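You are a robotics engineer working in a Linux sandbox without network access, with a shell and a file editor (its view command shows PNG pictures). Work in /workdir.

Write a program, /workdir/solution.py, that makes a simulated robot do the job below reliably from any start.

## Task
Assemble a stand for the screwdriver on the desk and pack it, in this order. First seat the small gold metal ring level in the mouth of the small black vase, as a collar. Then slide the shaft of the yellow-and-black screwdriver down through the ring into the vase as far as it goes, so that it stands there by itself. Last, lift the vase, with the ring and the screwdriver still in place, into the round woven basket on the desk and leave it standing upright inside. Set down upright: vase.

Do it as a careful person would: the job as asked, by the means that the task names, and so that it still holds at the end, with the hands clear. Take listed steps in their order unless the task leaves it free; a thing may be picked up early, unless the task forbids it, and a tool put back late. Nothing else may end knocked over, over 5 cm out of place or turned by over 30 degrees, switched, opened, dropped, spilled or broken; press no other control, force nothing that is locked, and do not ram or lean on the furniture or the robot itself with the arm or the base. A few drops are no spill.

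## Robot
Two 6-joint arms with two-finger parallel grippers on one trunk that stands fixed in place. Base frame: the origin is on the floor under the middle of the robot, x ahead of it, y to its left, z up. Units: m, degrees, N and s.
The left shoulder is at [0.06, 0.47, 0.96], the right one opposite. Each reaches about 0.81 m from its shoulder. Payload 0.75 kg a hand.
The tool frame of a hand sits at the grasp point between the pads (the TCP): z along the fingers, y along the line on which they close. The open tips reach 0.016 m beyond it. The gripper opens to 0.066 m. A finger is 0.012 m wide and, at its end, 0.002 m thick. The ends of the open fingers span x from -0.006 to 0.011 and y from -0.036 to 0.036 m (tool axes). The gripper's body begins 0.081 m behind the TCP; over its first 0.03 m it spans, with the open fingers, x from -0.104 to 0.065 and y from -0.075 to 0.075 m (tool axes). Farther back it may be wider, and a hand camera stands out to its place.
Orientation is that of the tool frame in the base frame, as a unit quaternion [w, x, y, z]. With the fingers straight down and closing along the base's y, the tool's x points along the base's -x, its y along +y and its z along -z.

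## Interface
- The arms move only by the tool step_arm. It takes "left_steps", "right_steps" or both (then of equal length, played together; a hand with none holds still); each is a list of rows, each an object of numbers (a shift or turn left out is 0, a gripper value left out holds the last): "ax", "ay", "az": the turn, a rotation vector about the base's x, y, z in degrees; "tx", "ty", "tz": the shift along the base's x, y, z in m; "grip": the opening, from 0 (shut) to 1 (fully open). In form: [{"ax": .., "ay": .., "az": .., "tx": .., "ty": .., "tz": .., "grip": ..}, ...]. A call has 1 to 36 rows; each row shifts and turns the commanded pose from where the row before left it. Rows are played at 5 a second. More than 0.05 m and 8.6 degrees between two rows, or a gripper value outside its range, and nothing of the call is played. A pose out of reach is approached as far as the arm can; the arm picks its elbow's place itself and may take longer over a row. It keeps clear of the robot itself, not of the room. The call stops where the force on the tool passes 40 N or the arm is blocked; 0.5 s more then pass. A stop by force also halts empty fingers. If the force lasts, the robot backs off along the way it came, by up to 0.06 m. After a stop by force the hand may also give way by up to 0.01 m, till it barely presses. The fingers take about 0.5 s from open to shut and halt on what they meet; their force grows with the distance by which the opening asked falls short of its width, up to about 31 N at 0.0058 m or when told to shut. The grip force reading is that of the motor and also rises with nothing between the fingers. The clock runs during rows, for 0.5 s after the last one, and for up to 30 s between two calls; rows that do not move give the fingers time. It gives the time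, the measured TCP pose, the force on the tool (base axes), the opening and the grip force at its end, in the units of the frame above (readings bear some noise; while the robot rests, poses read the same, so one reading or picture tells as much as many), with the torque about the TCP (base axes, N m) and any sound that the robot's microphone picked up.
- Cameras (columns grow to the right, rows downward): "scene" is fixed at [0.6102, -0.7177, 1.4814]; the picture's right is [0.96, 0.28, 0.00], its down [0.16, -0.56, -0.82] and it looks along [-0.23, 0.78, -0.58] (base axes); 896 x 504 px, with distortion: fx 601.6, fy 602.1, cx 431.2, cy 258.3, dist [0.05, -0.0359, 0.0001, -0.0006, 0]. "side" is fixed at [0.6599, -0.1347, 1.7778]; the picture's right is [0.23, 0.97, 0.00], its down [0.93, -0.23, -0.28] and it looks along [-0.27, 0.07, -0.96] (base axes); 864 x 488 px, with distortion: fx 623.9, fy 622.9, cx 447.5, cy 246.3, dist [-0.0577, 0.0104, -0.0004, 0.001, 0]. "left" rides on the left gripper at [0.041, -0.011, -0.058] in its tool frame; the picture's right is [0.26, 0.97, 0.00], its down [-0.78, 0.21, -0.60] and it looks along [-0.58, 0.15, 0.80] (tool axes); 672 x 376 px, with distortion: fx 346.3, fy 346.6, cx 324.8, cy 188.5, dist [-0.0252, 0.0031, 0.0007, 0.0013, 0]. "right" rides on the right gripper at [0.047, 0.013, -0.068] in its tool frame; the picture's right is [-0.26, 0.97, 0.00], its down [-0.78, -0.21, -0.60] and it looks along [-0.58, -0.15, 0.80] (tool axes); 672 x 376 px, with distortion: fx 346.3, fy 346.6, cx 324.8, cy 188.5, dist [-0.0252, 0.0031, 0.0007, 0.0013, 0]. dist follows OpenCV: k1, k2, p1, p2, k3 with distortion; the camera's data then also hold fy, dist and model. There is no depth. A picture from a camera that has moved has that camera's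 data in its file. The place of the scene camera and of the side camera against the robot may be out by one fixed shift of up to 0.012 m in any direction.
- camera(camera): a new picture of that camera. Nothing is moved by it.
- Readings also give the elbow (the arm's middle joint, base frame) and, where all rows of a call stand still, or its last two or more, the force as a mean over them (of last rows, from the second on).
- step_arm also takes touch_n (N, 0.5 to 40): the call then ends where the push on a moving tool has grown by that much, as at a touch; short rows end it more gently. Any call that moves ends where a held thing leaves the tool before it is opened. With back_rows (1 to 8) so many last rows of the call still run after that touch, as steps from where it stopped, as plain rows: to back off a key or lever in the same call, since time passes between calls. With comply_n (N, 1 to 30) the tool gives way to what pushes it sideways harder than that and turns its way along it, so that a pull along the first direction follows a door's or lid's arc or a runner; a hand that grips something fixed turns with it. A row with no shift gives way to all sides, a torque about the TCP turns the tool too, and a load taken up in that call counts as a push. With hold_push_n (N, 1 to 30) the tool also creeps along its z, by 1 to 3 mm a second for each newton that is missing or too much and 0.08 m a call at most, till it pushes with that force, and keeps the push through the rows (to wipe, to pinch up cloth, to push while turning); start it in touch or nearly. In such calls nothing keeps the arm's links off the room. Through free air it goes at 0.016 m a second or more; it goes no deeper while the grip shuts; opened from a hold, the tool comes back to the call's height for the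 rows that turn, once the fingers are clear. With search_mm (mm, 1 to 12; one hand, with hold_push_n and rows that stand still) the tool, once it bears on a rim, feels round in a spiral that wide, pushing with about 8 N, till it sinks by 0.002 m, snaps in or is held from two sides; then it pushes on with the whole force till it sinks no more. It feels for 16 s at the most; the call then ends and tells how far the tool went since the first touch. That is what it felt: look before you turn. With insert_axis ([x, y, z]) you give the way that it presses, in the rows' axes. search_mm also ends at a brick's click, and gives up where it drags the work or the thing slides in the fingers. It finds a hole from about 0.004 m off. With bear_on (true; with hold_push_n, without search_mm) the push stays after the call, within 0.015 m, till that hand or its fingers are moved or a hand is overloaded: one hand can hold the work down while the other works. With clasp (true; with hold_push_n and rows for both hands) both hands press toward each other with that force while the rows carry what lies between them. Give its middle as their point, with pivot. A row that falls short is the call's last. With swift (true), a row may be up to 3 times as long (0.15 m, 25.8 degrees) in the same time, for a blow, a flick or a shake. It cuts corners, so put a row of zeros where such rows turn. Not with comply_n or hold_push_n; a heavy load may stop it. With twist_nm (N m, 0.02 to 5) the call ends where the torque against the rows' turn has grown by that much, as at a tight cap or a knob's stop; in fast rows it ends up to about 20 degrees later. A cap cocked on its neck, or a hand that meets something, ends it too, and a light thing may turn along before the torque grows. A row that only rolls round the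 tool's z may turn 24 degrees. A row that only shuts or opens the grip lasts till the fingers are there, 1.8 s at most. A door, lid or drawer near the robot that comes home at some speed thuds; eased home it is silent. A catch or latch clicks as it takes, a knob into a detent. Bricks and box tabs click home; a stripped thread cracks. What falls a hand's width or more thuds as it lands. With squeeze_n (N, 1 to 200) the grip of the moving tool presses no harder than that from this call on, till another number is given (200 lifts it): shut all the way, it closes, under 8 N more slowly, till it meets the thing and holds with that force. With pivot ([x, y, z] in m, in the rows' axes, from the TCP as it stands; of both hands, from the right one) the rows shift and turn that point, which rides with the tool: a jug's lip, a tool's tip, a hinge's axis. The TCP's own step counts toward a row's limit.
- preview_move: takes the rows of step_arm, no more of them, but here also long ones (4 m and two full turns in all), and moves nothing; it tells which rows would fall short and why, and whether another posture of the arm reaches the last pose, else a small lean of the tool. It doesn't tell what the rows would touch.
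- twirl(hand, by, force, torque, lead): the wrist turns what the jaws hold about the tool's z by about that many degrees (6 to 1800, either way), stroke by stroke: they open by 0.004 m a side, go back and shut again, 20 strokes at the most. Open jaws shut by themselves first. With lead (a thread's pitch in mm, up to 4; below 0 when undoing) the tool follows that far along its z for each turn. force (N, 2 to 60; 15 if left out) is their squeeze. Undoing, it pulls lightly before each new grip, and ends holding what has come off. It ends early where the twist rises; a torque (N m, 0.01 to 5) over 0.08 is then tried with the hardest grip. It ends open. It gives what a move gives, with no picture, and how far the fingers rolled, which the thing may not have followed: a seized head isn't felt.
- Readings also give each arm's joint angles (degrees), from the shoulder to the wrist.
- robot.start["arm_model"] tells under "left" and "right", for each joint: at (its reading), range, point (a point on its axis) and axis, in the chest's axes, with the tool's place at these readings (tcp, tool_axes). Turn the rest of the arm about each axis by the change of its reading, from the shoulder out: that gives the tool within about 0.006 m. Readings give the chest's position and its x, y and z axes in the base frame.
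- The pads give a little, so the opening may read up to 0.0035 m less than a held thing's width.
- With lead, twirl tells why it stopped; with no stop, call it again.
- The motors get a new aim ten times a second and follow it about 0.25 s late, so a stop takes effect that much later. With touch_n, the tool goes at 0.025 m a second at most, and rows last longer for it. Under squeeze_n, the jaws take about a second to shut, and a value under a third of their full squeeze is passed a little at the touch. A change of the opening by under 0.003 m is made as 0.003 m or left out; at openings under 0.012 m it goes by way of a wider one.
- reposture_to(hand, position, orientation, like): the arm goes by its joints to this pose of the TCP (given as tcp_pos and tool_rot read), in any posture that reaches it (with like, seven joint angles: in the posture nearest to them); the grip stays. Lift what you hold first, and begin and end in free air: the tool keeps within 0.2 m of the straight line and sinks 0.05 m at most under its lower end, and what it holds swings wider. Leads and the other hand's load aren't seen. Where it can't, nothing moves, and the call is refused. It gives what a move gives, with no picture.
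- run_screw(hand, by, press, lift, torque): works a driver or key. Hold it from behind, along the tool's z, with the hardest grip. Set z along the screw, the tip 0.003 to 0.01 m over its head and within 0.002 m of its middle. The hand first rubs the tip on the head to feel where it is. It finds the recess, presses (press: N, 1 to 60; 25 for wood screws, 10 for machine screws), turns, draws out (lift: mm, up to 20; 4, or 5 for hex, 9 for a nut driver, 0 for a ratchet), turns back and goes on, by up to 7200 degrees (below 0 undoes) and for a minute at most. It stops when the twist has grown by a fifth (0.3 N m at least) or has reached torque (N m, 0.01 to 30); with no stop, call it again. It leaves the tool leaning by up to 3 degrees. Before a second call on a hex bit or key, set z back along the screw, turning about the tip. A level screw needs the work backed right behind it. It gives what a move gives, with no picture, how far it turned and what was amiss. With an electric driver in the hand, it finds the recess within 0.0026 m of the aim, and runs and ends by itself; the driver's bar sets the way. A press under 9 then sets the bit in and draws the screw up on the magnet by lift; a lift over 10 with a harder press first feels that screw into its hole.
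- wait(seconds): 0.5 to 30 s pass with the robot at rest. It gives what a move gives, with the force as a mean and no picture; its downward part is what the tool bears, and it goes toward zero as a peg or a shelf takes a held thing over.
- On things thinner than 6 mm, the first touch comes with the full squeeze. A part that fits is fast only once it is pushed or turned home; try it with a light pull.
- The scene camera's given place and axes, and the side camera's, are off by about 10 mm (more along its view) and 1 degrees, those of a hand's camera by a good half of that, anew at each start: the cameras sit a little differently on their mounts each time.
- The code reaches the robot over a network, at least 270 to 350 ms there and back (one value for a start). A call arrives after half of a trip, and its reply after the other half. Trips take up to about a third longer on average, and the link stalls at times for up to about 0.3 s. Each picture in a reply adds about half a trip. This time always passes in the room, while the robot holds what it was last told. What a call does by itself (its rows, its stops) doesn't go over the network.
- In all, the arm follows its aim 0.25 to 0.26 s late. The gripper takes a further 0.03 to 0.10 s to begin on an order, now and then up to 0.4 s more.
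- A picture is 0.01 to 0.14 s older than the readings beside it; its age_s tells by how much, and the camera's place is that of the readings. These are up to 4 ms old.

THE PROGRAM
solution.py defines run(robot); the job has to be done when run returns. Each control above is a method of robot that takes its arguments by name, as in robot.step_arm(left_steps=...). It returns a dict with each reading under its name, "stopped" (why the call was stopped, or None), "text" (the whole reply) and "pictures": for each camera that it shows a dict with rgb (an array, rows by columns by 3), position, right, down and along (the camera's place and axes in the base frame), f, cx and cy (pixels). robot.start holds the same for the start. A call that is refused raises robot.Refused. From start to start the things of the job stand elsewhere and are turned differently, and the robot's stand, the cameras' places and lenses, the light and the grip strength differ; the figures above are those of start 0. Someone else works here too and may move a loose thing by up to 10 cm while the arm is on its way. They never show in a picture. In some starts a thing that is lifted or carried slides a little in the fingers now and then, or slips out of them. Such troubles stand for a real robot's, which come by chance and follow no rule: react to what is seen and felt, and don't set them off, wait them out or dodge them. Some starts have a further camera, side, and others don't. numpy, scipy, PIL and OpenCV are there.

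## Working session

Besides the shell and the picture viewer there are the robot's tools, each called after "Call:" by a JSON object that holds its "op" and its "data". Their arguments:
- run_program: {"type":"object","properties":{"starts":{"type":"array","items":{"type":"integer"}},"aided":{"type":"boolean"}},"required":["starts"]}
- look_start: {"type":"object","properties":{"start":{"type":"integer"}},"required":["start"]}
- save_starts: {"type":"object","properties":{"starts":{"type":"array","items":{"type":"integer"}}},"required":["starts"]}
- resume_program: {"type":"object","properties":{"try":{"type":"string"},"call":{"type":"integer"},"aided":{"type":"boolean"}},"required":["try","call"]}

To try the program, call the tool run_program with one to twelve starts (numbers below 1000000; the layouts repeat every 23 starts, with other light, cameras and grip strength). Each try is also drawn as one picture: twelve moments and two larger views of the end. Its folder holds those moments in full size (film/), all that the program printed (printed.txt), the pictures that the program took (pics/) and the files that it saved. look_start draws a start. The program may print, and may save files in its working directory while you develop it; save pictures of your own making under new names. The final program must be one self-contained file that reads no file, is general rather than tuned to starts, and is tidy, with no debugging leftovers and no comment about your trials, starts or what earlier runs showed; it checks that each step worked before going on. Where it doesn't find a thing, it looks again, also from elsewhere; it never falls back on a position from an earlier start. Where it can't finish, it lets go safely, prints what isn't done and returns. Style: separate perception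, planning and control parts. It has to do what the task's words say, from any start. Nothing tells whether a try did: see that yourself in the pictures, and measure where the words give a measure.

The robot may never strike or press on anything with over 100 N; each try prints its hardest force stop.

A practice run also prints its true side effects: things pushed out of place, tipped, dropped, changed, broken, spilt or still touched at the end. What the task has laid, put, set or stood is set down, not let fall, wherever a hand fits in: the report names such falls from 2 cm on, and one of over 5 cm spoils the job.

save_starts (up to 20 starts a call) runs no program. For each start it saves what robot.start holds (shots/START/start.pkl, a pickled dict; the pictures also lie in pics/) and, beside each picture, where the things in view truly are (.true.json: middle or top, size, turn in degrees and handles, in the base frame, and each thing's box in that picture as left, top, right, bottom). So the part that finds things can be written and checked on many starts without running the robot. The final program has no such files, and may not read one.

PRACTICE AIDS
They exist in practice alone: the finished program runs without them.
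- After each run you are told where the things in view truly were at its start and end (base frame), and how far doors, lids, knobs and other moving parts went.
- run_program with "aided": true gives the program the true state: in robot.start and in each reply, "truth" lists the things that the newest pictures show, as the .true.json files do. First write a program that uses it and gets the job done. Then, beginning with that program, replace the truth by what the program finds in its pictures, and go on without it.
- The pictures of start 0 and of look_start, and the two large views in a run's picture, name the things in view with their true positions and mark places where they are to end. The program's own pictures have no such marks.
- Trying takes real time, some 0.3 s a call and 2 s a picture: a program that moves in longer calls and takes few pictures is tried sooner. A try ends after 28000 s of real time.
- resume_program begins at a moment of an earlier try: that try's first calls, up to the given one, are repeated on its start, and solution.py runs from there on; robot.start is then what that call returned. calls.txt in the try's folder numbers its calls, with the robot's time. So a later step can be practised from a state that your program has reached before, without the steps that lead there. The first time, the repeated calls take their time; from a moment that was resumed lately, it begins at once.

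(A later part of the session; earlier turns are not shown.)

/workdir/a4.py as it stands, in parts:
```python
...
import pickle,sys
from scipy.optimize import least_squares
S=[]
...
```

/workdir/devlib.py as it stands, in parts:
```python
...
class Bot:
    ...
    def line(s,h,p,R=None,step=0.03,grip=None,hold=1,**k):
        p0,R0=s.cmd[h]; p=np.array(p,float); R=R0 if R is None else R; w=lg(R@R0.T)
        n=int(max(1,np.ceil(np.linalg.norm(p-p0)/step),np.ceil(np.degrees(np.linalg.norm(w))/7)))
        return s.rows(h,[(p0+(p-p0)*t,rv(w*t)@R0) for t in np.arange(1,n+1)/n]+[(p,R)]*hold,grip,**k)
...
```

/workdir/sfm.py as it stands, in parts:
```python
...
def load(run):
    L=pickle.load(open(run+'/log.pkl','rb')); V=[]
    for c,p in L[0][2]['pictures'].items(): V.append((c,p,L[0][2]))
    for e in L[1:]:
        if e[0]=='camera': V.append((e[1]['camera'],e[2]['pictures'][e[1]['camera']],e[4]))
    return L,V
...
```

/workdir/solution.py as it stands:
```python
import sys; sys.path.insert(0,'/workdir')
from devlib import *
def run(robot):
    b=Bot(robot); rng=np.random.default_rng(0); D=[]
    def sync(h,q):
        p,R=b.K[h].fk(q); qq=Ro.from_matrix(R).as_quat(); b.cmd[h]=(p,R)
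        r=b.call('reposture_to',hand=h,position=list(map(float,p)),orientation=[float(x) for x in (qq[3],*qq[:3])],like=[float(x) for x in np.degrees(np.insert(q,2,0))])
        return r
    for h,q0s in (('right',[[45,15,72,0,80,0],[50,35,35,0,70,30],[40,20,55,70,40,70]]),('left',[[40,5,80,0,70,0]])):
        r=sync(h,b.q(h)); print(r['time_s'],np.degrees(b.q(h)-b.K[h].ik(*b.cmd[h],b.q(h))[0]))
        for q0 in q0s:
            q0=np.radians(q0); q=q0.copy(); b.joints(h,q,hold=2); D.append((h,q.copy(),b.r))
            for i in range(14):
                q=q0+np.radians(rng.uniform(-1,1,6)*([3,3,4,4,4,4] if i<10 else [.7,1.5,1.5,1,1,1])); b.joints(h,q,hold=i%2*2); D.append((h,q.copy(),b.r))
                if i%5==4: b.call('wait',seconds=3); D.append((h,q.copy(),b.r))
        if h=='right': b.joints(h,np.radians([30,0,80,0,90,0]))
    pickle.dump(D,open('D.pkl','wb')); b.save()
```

```bash
cd /workdir
mkdir -p src dev; cat > src/10_geometry.py <<'E'
"""Builds a screwdriver stand from a vase and a ring, and packs it into a basket.

The parts, in order: geometry, calibration, perception, planning, control, and the job itself.
Lengths are in metres and angles in radians, unless a name says otherwise.
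"""
from collections import namedtuple

import cv2
import numpy as np
from scipy.optimize import least_squares
from scipy.spatial.transform import Rotation

# ======================================================================================
# Geometry
# ======================================================================================

HANDS = ("left", "right")
DESK_Z = 0.80
UP = np.array([0.0, 0.0, 1.0])
JOINTS = [0, 1, 3, 4, 5, 6]  # the entries of a seven-joint reading that really turn

Pose = namedtuple("Pose", "p R")


def unit(v):
    v = np.asarray(v, float)
    return v / np.maximum(np.linalg.norm(v, axis=-1, keepdims=True), 1e-12)


def turn(vector):
    """The rotation matrix of a rotation vector."""
    return cv2.Rodrigues(np.asarray(vector, float))[0]


def turn_vector(matrix):
    return Rotation.from_matrix(matrix).as_rotvec()


def angle_between(a, b):
    return float(np.arccos(np.clip(unit(a) @ unit(b), -1, 1)))


def heading(yaw):
    return np.array([np.cos(yaw), np.sin(yaw), 0.0])


def frame_about(axis):
    """A rotation matrix whose third column is the axis."""
    z = unit(axis)
    x = unit(np.cross([0.0, 1.0, 0.0] if abs(z[1]) < 0.9 else UP, z))
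    return np.column_stack([x, np.cross(z, x), z])


def tool_axes(yaw, tilt, roll=0.0):
    """Fingers down, leant toward the heading by tilt, then rocked about that heading by roll."""
    return turn(UP * yaw) @ turn([roll, 0, 0]) @ turn([0, -tilt, 0]) @ np.diag([-1.0, 1.0, -1.0])


def reading_pose(reading, hand):
    w, x, y, z = reading[hand + "_tool_rot"]
    return Pose(np.array(reading[hand + "_tcp_pos"], float), Rotation.from_quat([x, y, z, w]).as_matrix())


def reading_joints(reading, hand):
    return np.radians(np.array(reading[hand + "_joint angles"], float)[JOINTS])


class Chain:
    """The kinematics of one arm, with the zero errors of its joints once they are calibrated."""

    def __init__(self, start, hand):
        model = start["arm_model"][hand]
        chest = np.array(start["chest position"], float)
        self.home = np.radians(np.array(model["at"])[JOINTS])
        self.limits = np.radians(np.array(model["range"])[JOINTS])
        self.points = np.array(model["point"])[JOINTS] + chest
        self.axes = unit(np.array(model["axis"])[JOINTS])
        self.tool = Pose(np.array(model["tcp"]) + chest,
                         Rotation.from_matrix(np.array(model["tool_axes"]).T).as_matrix())
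        self.shoulder = self.points[1]
        self.zero_error = np.zeros(6)

    def links(self, q):
        """The tool's pose, and a point on each joint's axis and that axis, for joint angles q."""
        R, t, points, axes = np.eye(3), np.zeros(3), [], []
        for point, axis, angle in zip(self.points, self.axes, q - self.home):
            points.append(R @ point + t)
            axes.append(R @ axis)
            R = R @ turn(axis * angle)
            t = points[-1] - R @ point
        return Pose(R @ self.tool.p + t, R @ self.tool.R), np.array(points), np.array(axes)

    def pose(self, q):
        return self.links(q)[0]

    def true_pose(self, q):
        """Where the tool really is when the joints read q."""
        return self.pose(q + self.zero_error)

    def correction(self, q, zero_error=None):
        """The rigid motion (R, t) that takes what is read at joint angles q to what is true."""
        read = self.pose(q)
        true = self.pose(q + (self.zero_error if zero_error is None else zero_error))
        R = true.R @ read.R.T
        return R, true.p - R @ read.p

    def solve(self, goal, seed, free_axis=None, true=True):
        """Joint readings near the seed that put the tool at the goal, or None.

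        With free_axis the tool may end turned about that axis, and the forearm keeps its roll.
        """
        offset = self.zero_error if true else 0.0
        q = np.array(seed, float)
        keep = np.eye(3) if free_axis is None else frame_about(free_axis)[:, :2].T
        moving = [0, 1, 2, 3, 4, 5] if free_axis is None else [0, 1, 2, 4, 5]
        for _ in range(40):
            pose, points, axes = self.links(q + offset)
            if free_axis is None:
                twist = turn_vector(goal.R @ pose.R.T)
            else:
                twist = np.cross(pose.R @ goal.R.T @ free_axis, free_axis)
            miss = np.r_[goal.p - pose.p, 0.2 * keep @ twist]
            if np.abs(miss).max() < 2e-5:
                inside = np.all(q > self.limits[:, 0] + 0.05) and np.all(q < self.limits[:, 1] - 0.05)
                return q if inside else None
            jacobian = np.vstack([np.cross(axes, pose.p - points).T, 0.2 * keep @ axes.T])[:, moving]
            step = np.linalg.solve(jacobian.T @ jacobian + 2e-6 * np.eye(len(moving)), jacobian.T @ miss)
            q[moving] += step * min(1.0, 0.4 / max(np.abs(step).max(), 1e-9))
        return None


class View:
    """One picture together with the best known place of its camera."""

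    def __init__(self, name, picture, reading):
        self.name = name
        self.rgb = np.asarray(picture["rgb"])
        self.height, self.width = self.rgb.shape[:2]
        self.K = np.array([[picture["f"], 0, picture["cx"]],
                           [0, picture.get("fy", picture["f"]), picture["cy"]], [0, 0, 1.0]])
        self.dist = np.array(picture.get("dist", np.zeros(5)), float)
        axes = np.column_stack([picture["right"], picture["down"], picture["along"]])
        self.given = Pose(np.array(picture["position"], float), Rotation.from_matrix(axes).as_matrix())
        self.p, self.R = self.given
        self.joints = {hand: reading_joints(reading, hand) for hand in HANDS}
        self.openings = {hand: reading[hand + "_gripper_width"] for hand in HANDS}
        self.tool = reading_pose(reading, name) if name in HANDS else None
        self.clear = np.ones((self.height, self.width), np.uint8)  # 0 where the robot hides the scene

    def pixels(self, local):
        """The pixels of points that are given in the camera's own axes."""
        depth = np.maximum(local[..., 2], 1e-3)
        x, y = local[..., 0] / depth, local[..., 1] / depth
        r2 = np.minimum(x * x + y * y, 1.6)
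        k1, k2, p1, p2, k3 = self.dist
        radial = 1 + r2 * (k1 + r2 * (k2 + r2 * k3))
        u = x * radial + 2 * p1 * x * y + p2 * (r2 + 2 * x * x)
        v = y * radial + p1 * (r2 + 2 * y * y) + 2 * p2 * x * y
        uv = np.stack([self.K[0, 0] * u + self.K[0, 2], self.K[1, 1] * v + self.K[1, 2]], -1)
        return np.where(local[..., 2:] > 1e-3, np.clip(uv, -2e4, 2e4), -2e4)

    def project(self, points):
        return self.pixels((np.asarray(points, float) - self.p) @ self.R)

    def local_rays(self, uv):
        flat = cv2.undistortPoints(np.asarray(uv, float).reshape(-1, 1, 2), self.K, self.dist).reshape(-1, 2)
        return np.column_stack([flat, np.ones(len(flat))])

    def pixel_size(self, point):
        """The width that one pixel covers at a point."""
        return float(np.linalg.norm(point - self.p)) / self.K[0, 0]


def sample(image, uv, outside=0.0):
    """Bilinear look-up of an image at an array of pixel places."""
    shape = uv.shape[:-1]
    flat = uv.reshape(-1, 2).astype(np.float32)
    count = len(flat)
    grid = np.resize(flat, (count // 1024 + 1, 1024, 2))
    values = cv2.remap(image, grid, None, cv2.INTER_LINEAR, borderValue=(outside,) * 4)
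    return values.reshape(-1, *image.shape[2:])[:count].reshape(*shape, *image.shape[2:])


def desk_grid(cell, z=DESK_Z, x_range=(0.2, 0.85), y_range=(-0.6, 0.45)):
    """A regular grid of points over the working area, indexed [x, y]."""
    x, y = np.meshgrid(np.arange(*x_range, cell), np.arange(*y_range, cell), indexing="ij")
    return np.stack([x, y, np.full_like(x, z)], -1)
E
cat > src/20_calibration.py <<'E'
# ======================================================================================
# Calibration: the joints' zero errors and the cameras' mounts, from the grain of the desk
# ======================================================================================

# The outline of an open finger's inner face near its end, as (x, z) in the tool frame.
FINGER_EDGES = np.array([[0.0145, -0.006], [0.0067, 0.016], [-0.0028, 0.016], [-0.0075, -0.014]])
Features = namedtuple("Features", "xy rays descriptors angles")


def finger_silhouette(views):
    """The pixels that stay dark and colourless in all pictures of one hand camera: its open fingers."""
    brightest = np.percentile([cv2.blur(v.rgb, (3, 3)) for v in views], 90, axis=0)
    dark = (brightest[..., 0] < 0.5 * np.percentile(brightest[..., 0], 65)).astype(np.uint8)
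    dark = cv2.morphologyEx(dark, cv2.MORPH_OPEN, np.ones((3, 3), np.uint8))
    count, labels, stats, _ = cv2.connectedComponentsWithStats(dark)
    large = [i for i in range(1, count) if stats[i, cv2.CC_STAT_AREA] > 0.02 * dark.size]
    return np.isin(labels, large).astype(np.uint8)


def desk_features(view, usable):
    """SIFT features of the picture as it would look from straight above the desk."""
    cell = 0.001
    grid = desk_grid(cell)
    grey = np.log(view.rgb.astype(np.float32).mean(2) + 12)
    grey = np.clip(128 + 250 * (grey - cv2.GaussianBlur(grey, (0, 0), 12)), 0, 255).astype(np.uint8)
    uv = view.project(grid).astype(np.float32)
    flat = cv2.remap(grey, uv, None, cv2.INTER_CUBIC, borderValue=128)
    mask = cv2.erode(cv2.remap(usable, uv, None, cv2.INTER_NEAREST), np.ones((7, 7), np.uint8))
    points, descriptors = cv2.SIFT_create(2500, contrastThreshold=0.015, edgeThreshold=8).detectAndCompute(flat, mask)
    if len(points) < 12:
        return None
    places = grid[0, 0] + cell * np.array([[k.pt[1], k.pt[0], 0.0] for k in points])
    return Features(places[:, :2].astype(np.float32), view.local_rays(view.project(places)),
                    np.sqrt(descriptors / descriptors.sum(1, keepdims=True)),
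                    np.array([k.angle for k in points], np.float32))


def match_features(a, b):
    """Index pairs of the features that show the same spots of the desk."""
    cost = 2 - 2 * a.descriptors @ b.descriptors.T
    apart = np.hypot(a.xy[:, None, 0] - b.xy[None, :, 0], a.xy[:, None, 1] - b.xy[None, :, 1])
    cost[(apart > 0.1) | (np.abs((a.angles[:, None] - b.angles[None] + 180) % 360 - 180) > 25)] = 4
    rows, best = np.arange(len(cost)), cost.argmin(1)
    first, second = np.partition(cost, 1, axis=1)[:, :2].T
    good = (first < 0.6 * second) & (first < 0.25) & (cost.argmin(0)[best] == rows)
    rows, best = rows[good], best[good]
    if len(rows) >= 10:
        _, inliers = cv2.findHomography(1000 * a.xy[rows], 1000 * b.xy[best], cv2.RANSAC, 1.5)
        if inliers is not None and inliers.sum() >= 10:
            kept = np.flatnonzero(inliers.ravel())
            kept = kept[::len(kept) // 80 + 1]
            return rows[kept], best[kept]
    return rows[:0], best[:0]


class Calibration:
    """Finds how the arms and cameras truly stand, and puts each new picture in its true place."""

    def __init__(self, chains, cameras):
        self.chains = chains
        self.slots, spread = {}, []
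        for name in cameras:
            start = len(spread)
            if name in HANDS:  # turn and shift of the mount, then the joints' zero errors
                spread += [0.008] * 3 + [0.005] * 3 + [0.015, 0.008, 0.008, 0.04, 0.03, 0.05]
            else:
                spread += [0.015] * 3 + [0.01] * 3
            self.slots[name] = slice(start, len(spread))
        self.spread = np.array(spread)
        self.values = np.zeros(len(spread))

    def mounted(self, view, values):
        """The camera's pose with the error of its mount, but not that of the arm, taken out."""
        own = values[self.slots[view.name]]
        frame = view.tool.R if view.tool else np.eye(3)
        return Pose(view.given.p + frame @ own[3:6], turn(frame @ own[:3]) @ view.given.R)

    def camera_pose(self, view, values):
        pose = self.mounted(view, values)
        if view.name not in HANDS:
            return pose
        R, t = self.chains[view.name].correction(view.joints[view.name], values[self.slots[view.name]][6:])
        return Pose(R @ pose.p + t, R @ pose.R)

    def place(self, view):
        view.p, view.R = self.camera_pose(view, self.values)
        return view

    def finger_misfit(self, view, distance_map, values):
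        """How far, in pixels, the edges of the finger model lie from those of the silhouette."""
        steps = np.linspace(0.15, 0.85, 5)[:, None, None]
        xz = (FINGER_EDGES[:-1] + steps * np.diff(FINGER_EDGES, axis=0))[:, 1:].reshape(-1, 2)
        half = view.openings[view.name] / 2
        points = np.array([[x, y, z] for y in (-half, half) for x, z in xz])
        camera = self.mounted(view, values)
        uv = view.pixels((view.tool.p + points @ view.tool.R.T - camera.p) @ camera.R)
        return ndimage.map_coordinates(distance_map, [uv[:, 1], uv[:, 0]], order=1, mode="nearest")

    def fit(self, views):
        """Adjusts all errors so that the views agree on the desk. Returns the good matches per camera."""
        masks, outlines = {}, []
        for hand in HANDS:
            own = [v for v in views if v.name == hand]
            fingers = finger_silhouette(own)
            masks[hand] = cv2.erode(1 - fingers, np.ones((9, 9), np.uint8))
            signed = ndimage.distance_transform_edt(1 - fingers) - ndimage.distance_transform_edt(fingers)
            outlines.append((own[0], ndimage.gaussian_filter(signed, 1.0)))
        features = [desk_features(self.place(v), masks.get(v.name, v.clear)) for v in views]
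        owners, rays = [], []
        for i, j in combinations(range(len(views)), 2):
            if features[i] and features[j]:
                a, b = match_features(features[i], features[j])
                owners += [(i, j)] * len(a)
                rays += list(zip(features[i].rays[a], features[j].rays[b]))
        if not owners:
            return dict.fromkeys(self.slots, 0)
        owners, rays = np.array(owners), np.array(rays)

        def desk_misfit(values):
            poses = [self.camera_pose(v, values) for v in views]
            origins = np.array([pose.p for pose in poses])[owners]
            directions = np.einsum("nkij,nkj->nki", np.array([pose.R for pose in poses])[owners], rays)
            depths = (DESK_Z - origins[..., 2]) / directions[..., 2]
            spots = origins + directions * depths[..., None]
            return 400 * (spots[:, 0] - spots[:, 1])[:, :2] / np.linalg.norm(depths, axis=1, keepdims=True)

        def residuals(scaled, weights, finger_weight):
            values = scaled * self.spread
            fingers = [finger_weight * self.finger_misfit(v, signed, values) for v, signed in outlines]
            return np.concatenate([(desk_misfit(values) * weights[:, None]).ravel(), scaled, *fingers])

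        weights = np.full(len(owners), 0.1)
        for scale, finger_weight in ((8, 0), (4, 0), (2, 0), (1.5, 0), (1, FINGER_WEIGHT), (1, FINGER_WEIGHT), (1, FINGER_WEIGHT)):
            self.values = self.spread * least_squares(
                residuals, self.values / self.spread, args=(weights, finger_weight), loss="soft_l1", max_nfev=4).x
            misfit = np.linalg.norm(desk_misfit(self.values), axis=1)
            weights = 0.5 / (1 + (misfit / scale) ** 2)
        for hand in HANDS:
            self.chains[hand].zero_error = self.values[self.slots[hand]][6:].copy()
        self.debug = (np.median(misfit), [self.finger_misfit(v, s, self.values) for v, s in outlines], outlines)
        names = np.array([self.place(v).name for v in views])[owners]
        return {name: int(np.sum((names == name).any(1) & (misfit < 1.5))) for name in self.slots}


FINGER_WEIGHT = 0.0
E
sed -i 's/^from collections import namedtuple/from collections import namedtuple\nfrom itertools import combinations/; s/^from scipy.optimize import least_squares/from scipy import ndimage\nfrom scipy.optimize import least_squares/' src/10_geometry.py
cat > src/50_control.py <<'E'
# ======================================================================================
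# Control
# ======================================================================================

FULL_OPENING = 0.066

# A soft joint rests behind its aim: it sags by SAG x its gravity moment, and friction holds it
# up to PLAY + PLAY_PER_LOAD x that moment to either side (degrees; moments in N m).
SAG = np.array([0.0, 0.163, 0.09, 0.73, 0.73, 0.0])
PLAY = np.array([0.16, 0.38, 0.27, 0.16, 0.16, 0.17])
PLAY_PER_LOAD = np.array([0.0, 0.095, 0.025, 0.0, 0.0, 0.0])


class Setback(Exception):
    """A step did not work out, but may be tried again."""


class Link:
    """The line to the robot, which keeps the newest readings."""

    def __init__(self, robot):
        self.robot = robot
        self.reading = robot.start

    def call(self, control, **arguments):
        try:
            reply = getattr(self.robot, control)(**arguments)
        except self.robot.Refused as refusal:
            raise Setback(f"{control} was refused: {refusal}") from refusal
        if "left_tcp_pos" in reply:
            self.reading = reply
        return reply

    def picture(self, camera):
        return View(camera, self.call("camera", camera=camera)["pictures"][camera], self.reading)


class Arm:
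    """Moves one hand to true poses, making up for the sag and the friction of its joints."""

    def __init__(self, link, hand, chain):
        self.link, self.hand, self.chain = link, hand, chain
        self.payload = 0.0
        self.synchronise()

    @property
    def joints(self):
        """The joint angles, refined with the pose reading, which is the finer of the two."""
        coarse = reading_joints(self.link.reading, self.hand)
        pose, points, axes = self.chain.links(coarse)
        jacobian = np.cross(axes, pose.p - points).T
        miss = reading_pose(self.link.reading, self.hand).p - pose.p
        return coarse + jacobian.T @ np.linalg.solve(jacobian @ jacobian.T + 0.01 * np.eye(3), miss)

    @property
    def pose(self):
        return self.chain.true_pose(self.joints)

    @property
    def opening(self):
        return self.link.reading[self.hand + "_gripper_width"]

    def synchronise(self):
        """Makes the robot's commanded pose a known one, close to where the arm stands."""
        q = self.joints
        self.push = np.zeros(6)  # each joint's place within its play, from -1 to 1
        self.command = self.chain.pose(q - self.lag(q, self.push))
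        x, y, z, w = Rotation.from_matrix(self.command.R).as_quat()
        self.link.call("reposture_to", hand=self.hand, position=self.command.p.tolist(),
                       orientation=[float(w), float(x), float(y), float(z)],
                       like=np.degrees(np.insert(q, 2, 0.0)).tolist())

    def sag_and_play(self, q):
        pose, points, axes = self.chain.links(q)
        masses = ((points[2], 0.9, 2), (points[4], 0.75, 3), (0.6 * points[4] + 0.4 * pose.p, 0.75, 5),
                  (pose.p, self.payload, 5))
        moment = np.zeros(6)
        for place, mass, carriers in masses:
            moment[:carriers] += np.sum(np.cross(place - points, -9.81 * mass * UP) * axes, axis=1)[:carriers]
        return np.radians(SAG * moment), np.radians(PLAY + PLAY_PER_LOAD * np.abs(moment))

    def lag(self, q, push):
        sag, play = self.sag_and_play(q)
        return sag - push * play

    def follow(self, path, opening=None, **options):
        """Plays a list of joint angles, one a row. What the lag model misses now is carried along."""
        previous = self.joints
        expected = self.chain.pose(previous - self.lag(previous, self.push))
        shift, twist = self.command.p - expected.p, self.command.R @ expected.R.T
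        rows, length = [], 0.0
        for q in path:
            moved = np.abs(q - previous) > np.radians(0.04)
            self.push = np.where(moved, np.sign(q - previous), self.push)
            length += np.linalg.norm(self.chain.pose(q).p - self.chain.pose(previous).p)
            previous = np.where(moved, q, previous)
            aim = self.chain.pose(q - self.lag(q, self.push))
            share = np.exp(-length / 0.25)
            aim = Pose(aim.p + share * shift, turn(share * turn_vector(twist)) @ aim.R)
            step = np.r_[aim.p - self.command.p, np.degrees(turn_vector(aim.R @ self.command.R.T))]
            parts = int(max(np.linalg.norm(step[:3]) / 0.049, np.linalg.norm(step[3:]) / 8.5)) + 1
            rows += [dict(zip(("tx", "ty", "tz", "ax", "ay", "az"), (step / parts).tolist())) for _ in range(parts)]
            self.command = aim
        rows.append({"tz": 0.0})
        if opening is not None:
            rows[0]["grip"] = opening / FULL_OPENING
        for first in range(0, len(rows), 36):
            reply = self.link.call("step_arm", **{self.hand + "_steps": rows[first:first + 36]}, **options)
            if reply["stopped"]:
                self.synchronise()
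                raise Setback(f"the {self.hand} arm was stopped: {reply['stopped']}")

    def swing(self, goal, pace=0.03, **options):
        """Goes to joint angles along a straight line in joint space."""
        start = self.joints
        travel = np.linalg.norm(self.chain.pose(goal).p - self.chain.pose(start).p)
        count = int(max(travel / pace, np.abs(goal - start).max() / (4 * pace))) + 1
        self.follow([start + (goal - start) * s for s in eased(count)], **options)

    def slide(self, goal, pace=0.02, free_axis=None, **options):
        """Goes to a true pose along a straight line."""
        q, start = self.joints, self.pose
        twist = turn_vector(goal.R @ start.R.T)
        count = int(max(np.linalg.norm(goal.p - start.p) / pace, np.linalg.norm(twist) / (4 * pace))) + 1
        path = []
        for s in eased(count):
            q = self.chain.solve(Pose(start.p + s * (goal.p - start.p), turn(s * twist) @ start.R), q, free_axis)
            if q is None:
                raise Setback(f"the {self.hand} hand cannot reach {goal.p.round(3)}")
            path.append(q)
        self.follow(path, **options)

    def settle(self, goal, tolerance=0.001, free_axis=None, pace=0.02):
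        """Slides to a pose, then corrects until the readings agree with it."""
        for _ in range(5):
            self.slide(goal, pace, free_axis)
            if np.linalg.norm(self.pose.p - goal.p) < tolerance:
                break

    def grip(self, opening, squeeze=200):
        rows = [{"grip": opening / FULL_OPENING}, {"tz": 0.0}]
        self.link.call("step_arm", **{self.hand + "_steps": rows}, squeeze_n=squeeze)


def eased(count):
    """Shares of a way, from its first step to its end, with shorter steps at both ends."""
    if count < 3:
        return np.arange(1, count + 1) / count
    steps = np.r_[0.5, np.ones(count - 1), 0.5]
    return np.cumsum(steps) / steps.sum()
E
cat > dev/recorder.py <<'E'
import pickle as _pickle, traceback as _tb
np.set_printoptions(precision=4, suppress=True, linewidth=200)
class Recorder:
    def __init__(s, robot):
        s.robot, s.start, s.Refused = robot, robot.start, robot.Refused
        s.log = [("start", {}, robot.start)]; s.T = {}; s.see(robot.start); s.notes = {}
    def see(s, r):
        for t in r.get("truth") or []: s.T[t["name"]] = t
    def __getattr__(s, name):
        def f(**k):
            r = getattr(s.robot, name)(**k); s.log.append((name, k, r)); s.see(r); return r
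        return f
    def save(s): _pickle.dump((s.log, s.notes), open("log.pkl", "wb"))
def run(robot):
    rec = Recorder(robot)
    try: main(rec)
    except Exception: _tb.print_exc(file=__import__("sys").stdout)
    finally: rec.save()
E
cat > build.py <<'E'
import glob,sys
s='\n\n'.join(open(f).read() for f in sorted(glob.glob('/workdir/src/*.py')))
open('/workdir/lib.py','w').write(s)
if len(sys.argv)>1: s+='\n\n'+open(f'/workdir/dev/{sys.argv[1]}.py').read()+'\n\n'+open('/workdir/dev/recorder.py').read()
open('/workdir/solution.py','w').write(s)
E
cat > dev/common.py <<'E'
SURVEY = {"right": [(42, 8, 80, 0, 95, 0), (50, 15, 75, 25, 85, 50), (40, 20, 70, -22, 92, -35), (38, 0, 100, 0, 58, 40), (36, 30, 50, 10, 116, 80), (47, 24, 66, -10, 85, 15)],
          "left": [(46, 6, 80, 0, 95, 0), (50, 18, 68, 25, 88, -30), (52, 15, 72, -22, 90, 55), (50, 0, 98, 0, 60, 25), (46, 30, 46, -10, 118, 80), (54, 26, 60, 10, 88, -10)]}
PARK = {"right": (25, -15, 95, 0, 85, 0), "left": (55, -25, 100, 0, 85, 0)}
def setup(rec):
    link = Link(rec)
    chains = {h: Chain(rec.start, h) for h in HANDS}
    views = [View(n, p, rec.start) for n, p in rec.start["pictures"].items()]
    cal = Calibration(chains, [v.name for v in views])
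    arms = {h: Arm(link, h, chains[h]) for h in HANDS}
    arms["left"].swing(np.radians(PARK["left"]))
    for h in ("right", "left"):
        for q in SURVEY[h]:
            arms[h].swing(np.radians(q), pace=0.04); views.append(link.picture(h))
        arms[h].swing(np.radians(PARK[h]), pace=0.04)
    views += [link.picture(n) for n in cal.slots if n not in HANDS]
    good = cal.fit(views)
    rec.notes["cal"] = cal.values
    print(good, cal.debug[0], [np.abs(f).mean() for f in cal.debug[1]])
    return link, chains, cal, arms
E
python3 build.py; python3 - <<'E'
from lib import *
import pickle
exec(open('dev/common.py').read())
np.set_printoptions(precision=3,suppress=True,linewidth=200)
s=pickle.load(open('shots/2/start.pkl','rb'))
for h in HANDS:
    c=Chain(s,h)
    for q in SURVEY[h]+[PARK[h]]:
        P,pts,_=c.links(np.radians(q)); look=P.R@[-.58,0,.8]; cam=P.p+P.R@[.047,0,-.068]
        print(h,q,P.p,P.R[:,2],'looks at',(cam+look*(0.8-cam[2])/look[2])[:2],'elbow',pts[2])
E
```

```text
left (46, 6, 80, 0, 95, 0) [0.328 0.192 1.073] [-0.012  0.012 -1.   ] looks at [0.463 0.053] elbow [0.123 0.405 1.252]
left (50, 18, 68, 25, 88, -30) [0.296 0.057 1.068] [-0.26  -0.347 -0.901] looks at [ 0.254 -0.346] elbow [0.156 0.356 1.227]
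left (52, 15, 72, -22, 90, 55) [0.393 0.166 1.065] [ 0.326  0.192 -0.926] looks at [0.788 0.249] elbow [0.143 0.364 1.234]
left (50, 0, 98, 0, 60, 25) [0.337 0.14  1.033] [ 0.241 -0.287 -0.927] looks at [ 0.638 -0.053] elbow [0.098 0.424 1.26 ]
left (46, 30, 46, -10, 118, 80) [0.39  0.172 1.071] [-0.059  0.283 -0.957] looks at [0.554 0.397] elbow [0.2   0.325 1.19 ]
left (54, 26, 60, 10, 88, -10) [0.329 0.041 1.029] [-0.079 -0.186 -0.979] looks at [ 0.392 -0.176] elbow [0.169 0.32  1.203]
left (55, -25, 100, 0, 85, 0) [0.224 0.236 1.147] [ 0.197 -0.281 -0.939] looks at [ 0.521 -0.187] elbow [0.018 0.53  1.257]
right (42, 8, 80, 0, 95, 0) [ 0.35  -0.209  1.06 ] [-0.039 -0.035 -0.999] looks at [ 0.477 -0.095] elbow [ 0.135 -0.403  1.249]
right (50, 15, 75, 25, 85, 50) [ 0.287 -0.069  1.054] [-0.266  0.337 -0.903] looks at [0.388 0.013] elbow [ 0.147 -0.366  1.234]
right (40, 20, 70, -22, 92, -35) [ 0.454 -0.237  1.036] [ 0.214 -0.309 -0.927] looks at [ 0.546 -0.157] elbow [ 0.181 -0.368  1.221]
right (38, 0, 100, 0, 58, 40) [ 0.399 -0.205  1.023] [ 0.296  0.231 -0.927] looks at [ 0.708 -0.15 ] elbow [ 0.107 -0.433  1.26 ]
right (36, 30, 50, 10, 116, 80) [ 0.399 -0.185  1.053] [-0.316 -0.038 -0.948] looks at [ 0.448 -0.305] elbow [ 0.223 -0.352  1.19 ]
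right (47, 24, 66, -10, 85, 15) [ 0.422 -0.132  1.014] [ 0.186 -0.054 -0.981] looks at [ 0.614 -0.05 ] elbow [ 0.18  -0.341  1.21 ]
right (25, -15, 95, 0, 85, 0) [ 0.356 -0.332  1.124] [ 0.235  0.11  -0.966] looks at [ 0.722 -0.162] elbow [ 0.042 -0.479  1.265]
```

```bash
cd /workdir; python3 - <<'E'
from lib import *
import pickle
np.set_printoptions(precision=3,suppress=True,linewidth=200)
s=pickle.load(open('shots/2/start.pkl','rb'))
S={'left':[(-45,-5,0,(.44,.08),1.08),(-85,-5,-22,(.45,-.02),1.06),(0,-12,20,(.47,.12),1.08),(-45,22,0,(.56,-.06),1.03),(25,-10,-20,(.5,.1),1.06),(-60,-25,10,(.39,.08),1.07),(-20,5,-12,(.48,.0),1.02)],
   'right':[(40,-5,0,(.46,-.14),1.08),(85,-5,22,(.46,-.03),1.06),(0,-12,-20,(.48,-.2),1.08),(40,22,0,(.58,-.04),1.03),(-25,-10,20,(.5,-.16),1.06),(55,-25,-10,(.41,-.14),1.07),(20,5,12,(.5,-.05),1.02)]}
for h in HANDS:
    c=Chain(s,h); out=[]
    for yaw,tilt,roll,at,z in S[h]:
        R=tool_axes(*np.radians([yaw,tilt,roll])); look=R@[-.58,0,.8]; off=R@[.047,0,-.068]
        cam=np.r_[at,0.8]+look*(z+off[2]-0.8)/look[2]; q=c.solve(Pose(cam-off,R),np.radians([45,10,80,0,90,0]))
        print(h,cam-off,None if q is None else (np.degrees(q).round(0),c.links(q)[1][4]))
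        if q is not None: out.append(tuple(int(x) for x in np.degrees(q).round(0)))
    print(out)
E
```

```text
left [0.32 0.2  1.08] (array([ 46.,   7.,  78.,   0., 100.,   1.]), array([0.332, 0.188, 1.279]))
left [0.54  0.159 1.06 ] None
left [0.336 0.018 1.08 ] None
left [0.298 0.202 1.03 ] (array([ 49., -13., 113.,  -2.,  58.,   5.]), array([0.245, 0.255, 1.215]))
left [0.336 0.128 1.06 ] (array([44.,  5., 87., 17., 74., 64.]), array([0.339, 0.204, 1.245]))
left [0.321 0.104 1.07 ] None
left [0.31  0.112 1.02 ] (array([52.,  8., 88.,  8., 73., 31.]), array([0.308, 0.156, 1.215]))
[(46, 7, 78, 0, 100, 1), (49, -13, 113, -2, 58, 5), (44, 5, 87, 17, 74, 64), (52, 8, 88, 8, 73, 31)]
right [ 0.33  -0.249  1.08 ] (array([39.,  1., 85., -0., 99., -1.]), array([ 0.343, -0.238,  1.279]))
right [ 0.55  -0.209  1.06 ] None
right [ 0.346 -0.098  1.08 ] None
right [ 0.296 -0.278  1.03 ] (array([ 39., -24., 122.,   1.,  60.,  -1.]), array([ 0.239, -0.326,  1.215]))
right [ 0.336 -0.188  1.06 ] (array([36., -2., 96., 19., 75., 57.]), array([ 0.339, -0.264,  1.245]))
right [ 0.34  -0.158  1.07 ] None
right [ 0.33  -0.162  1.02 ] (array([45.,  4., 94.,  9., 73., 23.]), array([ 0.328, -0.206,  1.215]))
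[(39, 1, 85, 0, 99, -1), (39, -24, 122, 1, 60, -1), (36, -2, 96, 19, 75, 57), (45, 4, 94, 9, 73, 23)]
```

```bash
cd /workdir; python3 - <<'E'
from lib import *
import pickle
np.set_printoptions(precision=3,suppress=True,linewidth=200)
s=pickle.load(open('shots/2/start.pkl','rb'))
S={'left':[(46,7,78,0,100,0),(44,12,74,-22,100,-35),(46,20,58,0,118,40),(49,-13,113,0,58,5),(44,5,87,17,74,64),(52,22,62,-15,104,90),(52,8,88,8,73,31)],
   'right':[(39,1,85,0,99,0),(42,14,72,-22,100,-35),(42,20,58,0,118,35),(39,-18,116,0,60,0),(36,-2,96,19,75,57),(48,22,62,-15,104,85),(45,4,94,9,73,23)]}
for h in HANDS:
    c=Chain(s,h)
    for sg in (1,-1):
      for q in S[h]:
        q=np.array(q)*[1,1,1,sg,1,1]
        if sg<0 and q[3]==0: continue
        P,pts,_=c.links(np.radians(q)); look=P.R@[-.58,0,.8]; cam=P.p+P.R@[.047,0,-.068]
        print(h,q,P.p,P.R[:,2],'looks at',(cam+look*(0.8-cam[2])/look[2])[:2],'housing',P.p+P.R@[-.104,0,-.1])
E
```

```text
left [ 46   7  78   0 100   0] [0.322 0.199 1.078] [-0.06   0.062 -0.996] looks at [0.439 0.077] housing [0.4   0.118 1.168]
left [ 44  12  74 -22 100 -35] [0.398 0.246 1.078] [ 0.178  0.341 -0.923] looks at [0.488 0.165] housing [0.407 0.117 1.14 ]
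left [ 46  20  58   0 118  40] [0.336 0.184 1.092] [-0.191  0.198 -0.961] looks at [0.473 0.22 ] housing [0.456 0.156 1.166]
left [ 49 -13 113   0  58   5] [0.297 0.198 1.028] [ 0.246 -0.283 -0.927] looks at [ 0.555 -0.065] housing [0.342 0.16  1.16 ]
left [44  5 87 17 74 64] [0.333 0.128 1.058] [-0.019 -0.371 -0.928] looks at [0.495 0.101] housing [0.431 0.202 1.134]
left [ 52  22  62 -15 104  90] [0.369 0.156 1.056] [ 0.111  0.267 -0.957] looks at [0.587 0.396] housing [0.435 0.194 1.179]
left [52  8 88  8 73 31] [0.308 0.109 1.023] [ 0.014 -0.233 -0.972] looks at [ 0.482 -0.006] housing [0.405 0.099 1.13 ]
left [ 44  12  74  22 100 -35] [0.295 0.14  1.078] [-0.335 -0.19  -0.923] looks at [ 0.224 -0.165] housing [0.346 0.058 1.184]
left [ 44   5  87 -17  74  64] [0.411 0.209 1.058] [ 0.371  0.033 -0.928] looks at [0.807 0.305] housing [0.466 0.236 1.188]
left [ 52  22  62  15 104  90] [0.29  0.094 1.056] [-0.285 -0.042 -0.958] looks at [0.354 0.179] housing [0.399 0.158 1.125]
left [52  8 88 -8 73 31] [0.35  0.142 1.023] [ 0.224 -0.069 -0.972] looks at [0.596 0.046] housing [0.421 0.11  1.145]
right [39  1 85  0 99  0] [ 0.329 -0.252  1.081] [-0.067 -0.054 -0.996] looks at [ 0.462 -0.144] housing [ 0.417 -0.181  1.171]
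right [ 42  14  72 -22 100 -35] [ 0.412 -0.252  1.073] [ 0.165 -0.347 -0.923] looks at [ 0.504 -0.174] housing [ 0.427 -0.122  1.135]
right [ 42  20  58   0 118  35] [ 0.355 -0.204  1.092] [-0.204 -0.184 -0.961] looks at [ 0.486 -0.233] housing [ 0.476 -0.176  1.164]
right [ 39 -18 116   0  60   0] [ 0.321 -0.259  1.037] [ 0.291  0.236 -0.927] looks at [ 0.618 -0.018] housing [ 0.367 -0.222  1.168]
right [36 -2 96 19 75 57] [ 0.336 -0.192  1.055] [-0.027  0.368 -0.929] looks at [ 0.491 -0.17 ] housing [ 0.434 -0.268  1.13 ]
right [ 48  22  62 -15 104  85] [ 0.39  -0.179  1.056] [ 0.092 -0.275 -0.957] looks at [ 0.603 -0.414] housing [ 0.46  -0.214  1.177]
right [45  4 94  9 73 23] [ 0.328 -0.16   1.018] [ 0.006  0.218 -0.976] looks at [ 0.494 -0.05 ] housing [ 0.425 -0.147  1.124]
right [ 42  14  72  22 100 -35] [ 0.314 -0.142  1.073] [-0.328  0.202 -0.923] looks at [0.254 0.161] housing [ 0.368 -0.062  1.18 ]
right [ 36  -2  96 -19  75  57] [ 0.41  -0.293  1.055] [ 0.343 -0.14  -0.929] looks at [ 0.794 -0.427] housing [ 0.468 -0.308  1.187]
right [ 48  22  62  15 104  85] [ 0.316 -0.111  1.056] [-0.282  0.061 -0.958] looks at [ 0.381 -0.189] housing [ 0.426 -0.175  1.124]
right [45  4 94 -9 73 23] [ 0.37  -0.202  1.018] [ 0.218  0.006 -0.976] looks at [ 0.6   -0.122] housing [ 0.441 -0.16   1.137]
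```

```bash
cd /workdir; python3 - <<'E'
import re
s=open('dev/common.py').read()
s='''SURVEY = {"left": [(46, 7, 78, 0, 100, 0), (44, 12, 74, -22, 100, -35), (46, 20, 58, 0, 118, 20), (50, 16, 70, 18, 95, 85), (44, 5, 87, 17, 74, 64), (52, 8, 88, 8, 73, 31), (49, -13, 113, 0, 58, 5)],
          "right": [(39, 1, 85, 0, 99, 0), (42, 14, 72, -22, 100, -35), (42, 20, 58, 0, 118, 35), (48, 22, 62, 15, 104, 85), (36, -2, 96, 19, 75, 57), (45, 4, 94, 9, 73, 23), (39, -18, 116, 0, 60, 0)]}
'''+s[s.index('PARK'):]
open('dev/common.py','w').write(s)
E
cat > dev/geo.py <<'E'
exec(open('/workdir/dev/common.py').read())
def main(rec):
    link, chains, cal, arms = setup(rec)
    T = lambda n: np.array(rec.T[n]["centre"]) * [1, 1, 0]
    def visit(h, p, yaw, tilt, roll=0, seed=(45, 10, 80, 0, 60, 0), precise=False, free=None):
        g = Pose(p, tool_axes(*np.radians([yaw, tilt, roll]))); q = chains[h].solve(g, np.radians(seed), free)
        if q is None: print("unreach", h, p); return
        arms[h].swing(q); e = [1000 * (arms[h].pose.p - p)]
        if precise:
            for i in range(3): arms[h].slide(g, free_axis=free); e.append(1000 * (arms[h].pose.p - p))
            print(h, np.round(e, 1).tolist(), np.degrees(arms[h].joints).round(0))
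        link.picture(h)
    V, S, B, G = T("clay vase"), T("cross screwdriver"), T("coiled basket"), T("throwing ring")
    visit("right", B + [-0.03, -0.02, 0.98], 30, 0)
    visit("right", S + [-0.01, -0.06, 0.93], 85, 0)
    visit("right", S + [-0.05, 0, 0.95], 0, 20)
    visit("right", S + [-0.045, 0, 0.87], 0, 20, precise=True)
    visit("right", G + [-0.02, -0.02, 0.95], 50, 10)
    visit("right", G + [-0.0, -0.0, 0.85], 50, 20, precise=True)
    visit("right", G + [-0.0, -0.0, 0.97], 50, 20)
    d = unit((V - chains["right"].shoulder) * [1, 1, 0]); yaw = np.degrees(np.arctan2(d[1], d[0]))
    visit("right", V - 0.12 * d + 0.98 * UP, yaw, 65, free=UP)
    visit("right", V - 0.09 * d + 0.90 * UP, yaw, 60, free=UP, precise=True)
    visit("right", T("clay vase") - 0.05 * d + 0.915 * UP, yaw, 65, free=UP, precise=True)
    for n in cal.slots: link.picture(n)
    visit("right", V - 0.12 * d + 1.0 * UP, yaw, 60, free=UP)
    arms["right"].swing(np.radians(PARK["right"]))
    visit("left", T("clay vase") + [-0.02, 0.02, 1.0], -45, 0)
    visit("left", T("clay vase") + [0, 0, 0.945], -45, 0, precise=True)
    visit("left", T("clay vase") + [0, 0, 0.945], -15, 15, precise=True)
    visit("left", T("clay vase") + [0, 0, 1.0], -15, 15)
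    visit("left", V + [0.13, 0.06, 0.95], -15, 0)
    for w in (0.044, 0.032): arms["left"].grip(w); link.picture("left")
E
python3 build.py geo
```

```text
(no output)
```

Call:
{"op": "run_program", "data": {"starts": [2,9], "aided": true}}

```text
start 2: the program ran to its end; ended at 146 s after 94 calls; force stops 0; side effects: none; picture: runs/006_start2/film.png
truly, at the start (base frame, m): throwing ring middle [0.4, 0.01, 0.805], turned 0.0 degrees; clay vase middle [0.37, 0.13, 0.855], turned 0.0 degrees; cross screwdriver middle [0.53, -0.07, 0.815], turned 0.0 degrees; coiled basket middle [0.408, -0.193, 0.835], turned 95.0 degrees; clay hen middle [0.38, 0.29, 0.848], turned -90.0 degrees; display turntable switch middle [0.486, 0.11, 0.846], turned to -0.0 degrees (shut 0.0, open 36.0); voice fader middle [0.402, -0.32, 0.85], slid to 0.0 (shut 0.0, open 0.064); display turntable plate middle [0.61, 0.18, 0.841], turned to 0.0 degrees (shut 0.0, open 360.0); display turntable middle [0.59, 0.18, 0.817], turned -90.0 degrees; keys fader middle [0.402, -0.376, 0.85], slid to 0.0 (shut 0.0, open 0.064); voice bass knob middle [0.51, -0.32, 0.85], turned to 130.0 degrees (shut 0.0, open 260.0); tape fader middle [0.402, -0.432, 0.85], slid to 0.0 (shut 0.0, open 0.064); voice treble knob middle [0.562, -0.32, 0.85], turned to 130.0 degrees (shut 0.0, open 260.0); keys bass knob middle [0.51, -0.376, 0.85], turned to 130.0 degrees (shut 0.0, open 260.0)
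truly, at the end (base frame, m): throwing ring middle [0.4, 0.01, 0.805], turned 0.0 degrees; clay vase middle [0.37, 0.13, 0.855], turned 0.0 degrees; cross screwdriver middle [0.53, -0.07, 0.815], turned 0.0 degrees; coiled basket middle [0.408, -0.193, 0.835], turned 95.0 degrees; display turntable switch middle [0.486, 0.11, 0.846], turned to -0.0 degrees (shut 0.0, open 36.0); display turntable plate middle [0.61, 0.18, 0.841], turned to 0.0 degrees (shut 0.0, open 360.0); display turntable middle [0.59, 0.18, 0.817], turned -90.0 degrees; clay hen middle [0.38, 0.29, 0.848], turned -90.0 degrees; voice fader middle [0.402, -0.32, 0.85], slid to 0.0 (shut 0.0, open 0.064); keys fader middle [0.402, -0.376, 0.85], slid to 0.0 (shut 0.0, open 0.064); tape fader middle [0.402, -0.432, 0.85], slid to 0.0 (shut 0.0, open 0.064); voice bass knob middle [0.51, -0.32, 0.85], turned to 130.0 degrees (shut 0.0, open 260.0); keys bass knob middle [0.51, -0.376, 0.85], turned to 130.0 degrees (shut 0.0, open 260.0); main fader middle [0.402, -0.488, 0.85], slid to 0.0 (shut 0.0, open 0.064); tape bass knob middle [0.51, -0.432, 0.85], turned to 130.0 degrees (shut 0.0, open 260.0); voice treble knob middle [0.562, -0.32, 0.85], turned to 130.0 degrees (shut 0.0, open 260.0)
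truly, parts that move: display turntable switch turns from 0 (shut) to 36 (open) degrees: -0 at the start, -0 to -0 on the way, -0 at the end; voice fader slides from 0 (shut) to 64 (open) mm: 0 at the start, 0 to 0 on the way, 0 at the end; display turntable plate turns from 0 (shut) to 360 (open) degrees: 0 at the start, 0 to 0 on the way, 0 at the end; keys fader slides from 0 (shut) to 64 (open) mm: 0 at the start, 0 to 0 on the way, 0 at the end; voice bass knob turns from 0 (shut) to 260 (open) degrees: 130 at the start, 130 to 130 on the way, 130 at the end; tape fader slides from 0 (shut) to 64 (open) mm: 0 at the start, 0 to 0 on the way, 0 at the end; voice treble knob turns from 0 (shut) to 260 (open) degrees: 130 at the start, 130 to 130 on the way, 130 at the end; keys bass knob turns from 0 (shut) to 260 (open) degrees: 130 at the start, 130 to 130 on the way, 130 at the end
{'scene': 288, 'right': 377, 'left': 747, 'side': 148} 0.5035478706142112 [np.float64(3.3971409163430124), np.float64(2.358546214580371)]
right [[-1.0, 1.4, -2.0], [0.9, 0.2, 0.3], [0.1, 0.9, 2.8], [-1.8, -1.4, -5.2]] [ 47.  43.  64. -13.  62.  60.]
right [[0.1, -1.3, -1.6], [-1.7, 0.5, 0.1], [1.0, 0.7, -1.1], [0.2, 0.3, 2.4]] [54. 41. 71.  1. 50. 11.]
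right [[-0.4, 1.3, -1.0], [1.4, 0.1, 3.2], [0.3, -0.5, -2.8], [-1.5, -0.5, -0.2]] [ 61.  27. 105.  -0. -11.   8.]
right [[2.4, -1.0, -0.1], [-0.6, 1.6, 1.3], [-0.3, -0.0, 1.1], [-0.0, -0.5, -3.7]] [ 61.  32.  97.  -1. -13.   8.]
left [[2.5, -1.5, 1.5], [-1.7, 0.5, -0.3], [1.2, 0.7, -0.8], [0.2, -0.9, 1.6]] [47. 22. 81.  2. 77.  2.]
left [[-0.7, -0.3, -1.3], [-0.3, -0.2, -0.1], [0.8, -0.5, 1.0], [-1.8, 1.4, -1.9]] [51. 15. 94. -8. 60. 40.]

start 9: the program ran to its end; ended at 156 s after 94 calls; force stops 0; side effects: none; picture: runs/006_start9/film.png
truly, at the start (base frame, m): throwing ring middle [0.4, 0.01, 0.805], turned 0.0 degrees; clay vase middle [0.37, 0.13, 0.855], turned 0.0 degrees; cross screwdriver middle [0.53, -0.07, 0.815], turned 0.0 degrees; coiled basket middle [0.518, -0.192, 0.835], turned 175.0 degrees; clay hen middle [0.38, 0.29, 0.848], turned -90.0 degrees; display turntable switch middle [0.486, 0.11, 0.846], turned to -0.0 degrees (shut 0.0, open 36.0); voice fader middle [0.402, -0.32, 0.85], slid to 0.0 (shut 0.0, open 0.064); display turntable plate middle [0.61, 0.18, 0.841], turned to 0.0 degrees (shut 0.0, open 360.0); display turntable middle [0.59, 0.18, 0.817], turned -90.0 degrees; keys fader middle [0.402, -0.376, 0.85], slid to 0.0 (shut 0.0, open 0.064); voice bass knob middle [0.51, -0.32, 0.85], turned to 130.0 degrees (shut 0.0, open 260.0)
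truly, at the end (base frame, m): throwing ring middle [0.4, 0.01, 0.805], turned 0.0 degrees; clay vase middle [0.37, 0.13, 0.855], turned 0.0 degrees; cross screwdriver middle [0.53, -0.07, 0.815], turned 0.0 degrees; coiled basket middle [0.518, -0.192, 0.835], turned 175.0 degrees; display turntable switch middle [0.486, 0.11, 0.846], turned to -0.0 degrees (shut 0.0, open 36.0); display turntable plate middle [0.61, 0.18, 0.841], turned to 0.0 degrees (shut 0.0, open 360.0); display turntable middle [0.59, 0.18, 0.817], turned -90.0 degrees; clay hen middle [0.38, 0.29, 0.848], turned -90.0 degrees; voice fader middle [0.402, -0.32, 0.85], slid to 0.0 (shut 0.0, open 0.064); keys fader middle [0.402, -0.376, 0.85], slid to 0.0 (shut 0.0, open 0.064); tape fader middle [0.402, -0.432, 0.85], slid to 0.0 (shut 0.0, open 0.064); voice bass knob middle [0.51, -0.32, 0.85], turned to 130.0 degrees (shut 0.0, open 260.0); keys bass knob middle [0.51, -0.376, 0.85], turned to 130.0 degrees (shut 0.0, open 260.0); main fader middle [0.402, -0.488, 0.85], slid to 0.0 (shut 0.0, open 0.064); tape bass knob middle [0.51, -0.432, 0.85], turned to 130.0 degrees (shut 0.0, open 260.0); voice treble knob middle [0.562, -0.32, 0.85], turned to 130.0 degrees (shut 0.0, open 260.0)
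truly, parts that move: display turntable switch turns from 0 (shut) to 36 (open) degrees: -0 at the start, -0 to -0 on the way, -0 at the end; voice fader slides from 0 (shut) to 64 (open) mm: 0 at the start, 0 to 0 on the way, 0 at the end; display turntable plate turns from 0 (shut) to 360 (open) degrees: 0 at the start, 0 to 0 on the way, 0 at the end; keys fader slides from 0 (shut) to 64 (open) mm: 0 at the start, 0 to 0 on the way, 0 at the end; voice bass knob turns from 0 (shut) to 260 (open) degrees: 130 at the start, 130 to 130 on the way, 130 at the end; tape fader slides from 0 (shut) to 64 (open) mm: 0 at the start, 0 to 0 on the way, 0 at the end; keys bass knob turns from 0 (shut) to 260 (open) degrees: 130 at the start, 130 to 130 on the way, 130 at the end; voice treble knob turns from 0 (shut) to 260 (open) degrees: 130 at the start, 130 to 130 on the way, 130 at the end
{'scene': 149, 'right': 146, 'left': 922, 'side': 313} 0.5475266834665395 [np.float64(3.5524452701420204), np.float64(11.000211016351802)]
right [[-0.2, 0.8, -0.5], [-0.3, 0.8, -1.0], [0.1, -0.8, 2.5], [-0.1, -0.7, -2.3]] [ 49.  43.  63. -19.  64.  54.]
right [[-0.2, 0.2, -2.2], [-0.2, 0.3, 0.0], [0.1, -0.2, 1.2], [1.0, -0.3, -1.6]] [56. 41. 71. -5. 51.  6.]
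right [[-0.5, 1.1, -1.0], [0.2, -0.3, -0.3], [0.4, 0.3, 1.3], [-1.2, -1.2, -0.2]] [ 64.  27. 105.   4. -10.  -6.]
right [[0.7, -0.1, -1.2], [-0.0, 0.7, -1.1], [-0.7, 1.5, 2.2], [2.9, -0.8, -0.7]] [ 63.  32.  96.  -2. -10.  -1.]
left [[-0.2, -1.8, 0.1], [0.6, 0.9, 0.6], [-1.4, -0.6, -1.1], [1.1, -0.2, 0.9]] [48. 22. 81.  0. 77.  1.]
left [[-0.5, 1.1, 1.7], [-1.6, -0.3, -2.4], [3.7, -4.4, 5.0], [-0.4, 1.3, -1.9]] [ 52.  15.  95. -10.  61.  39.]
```

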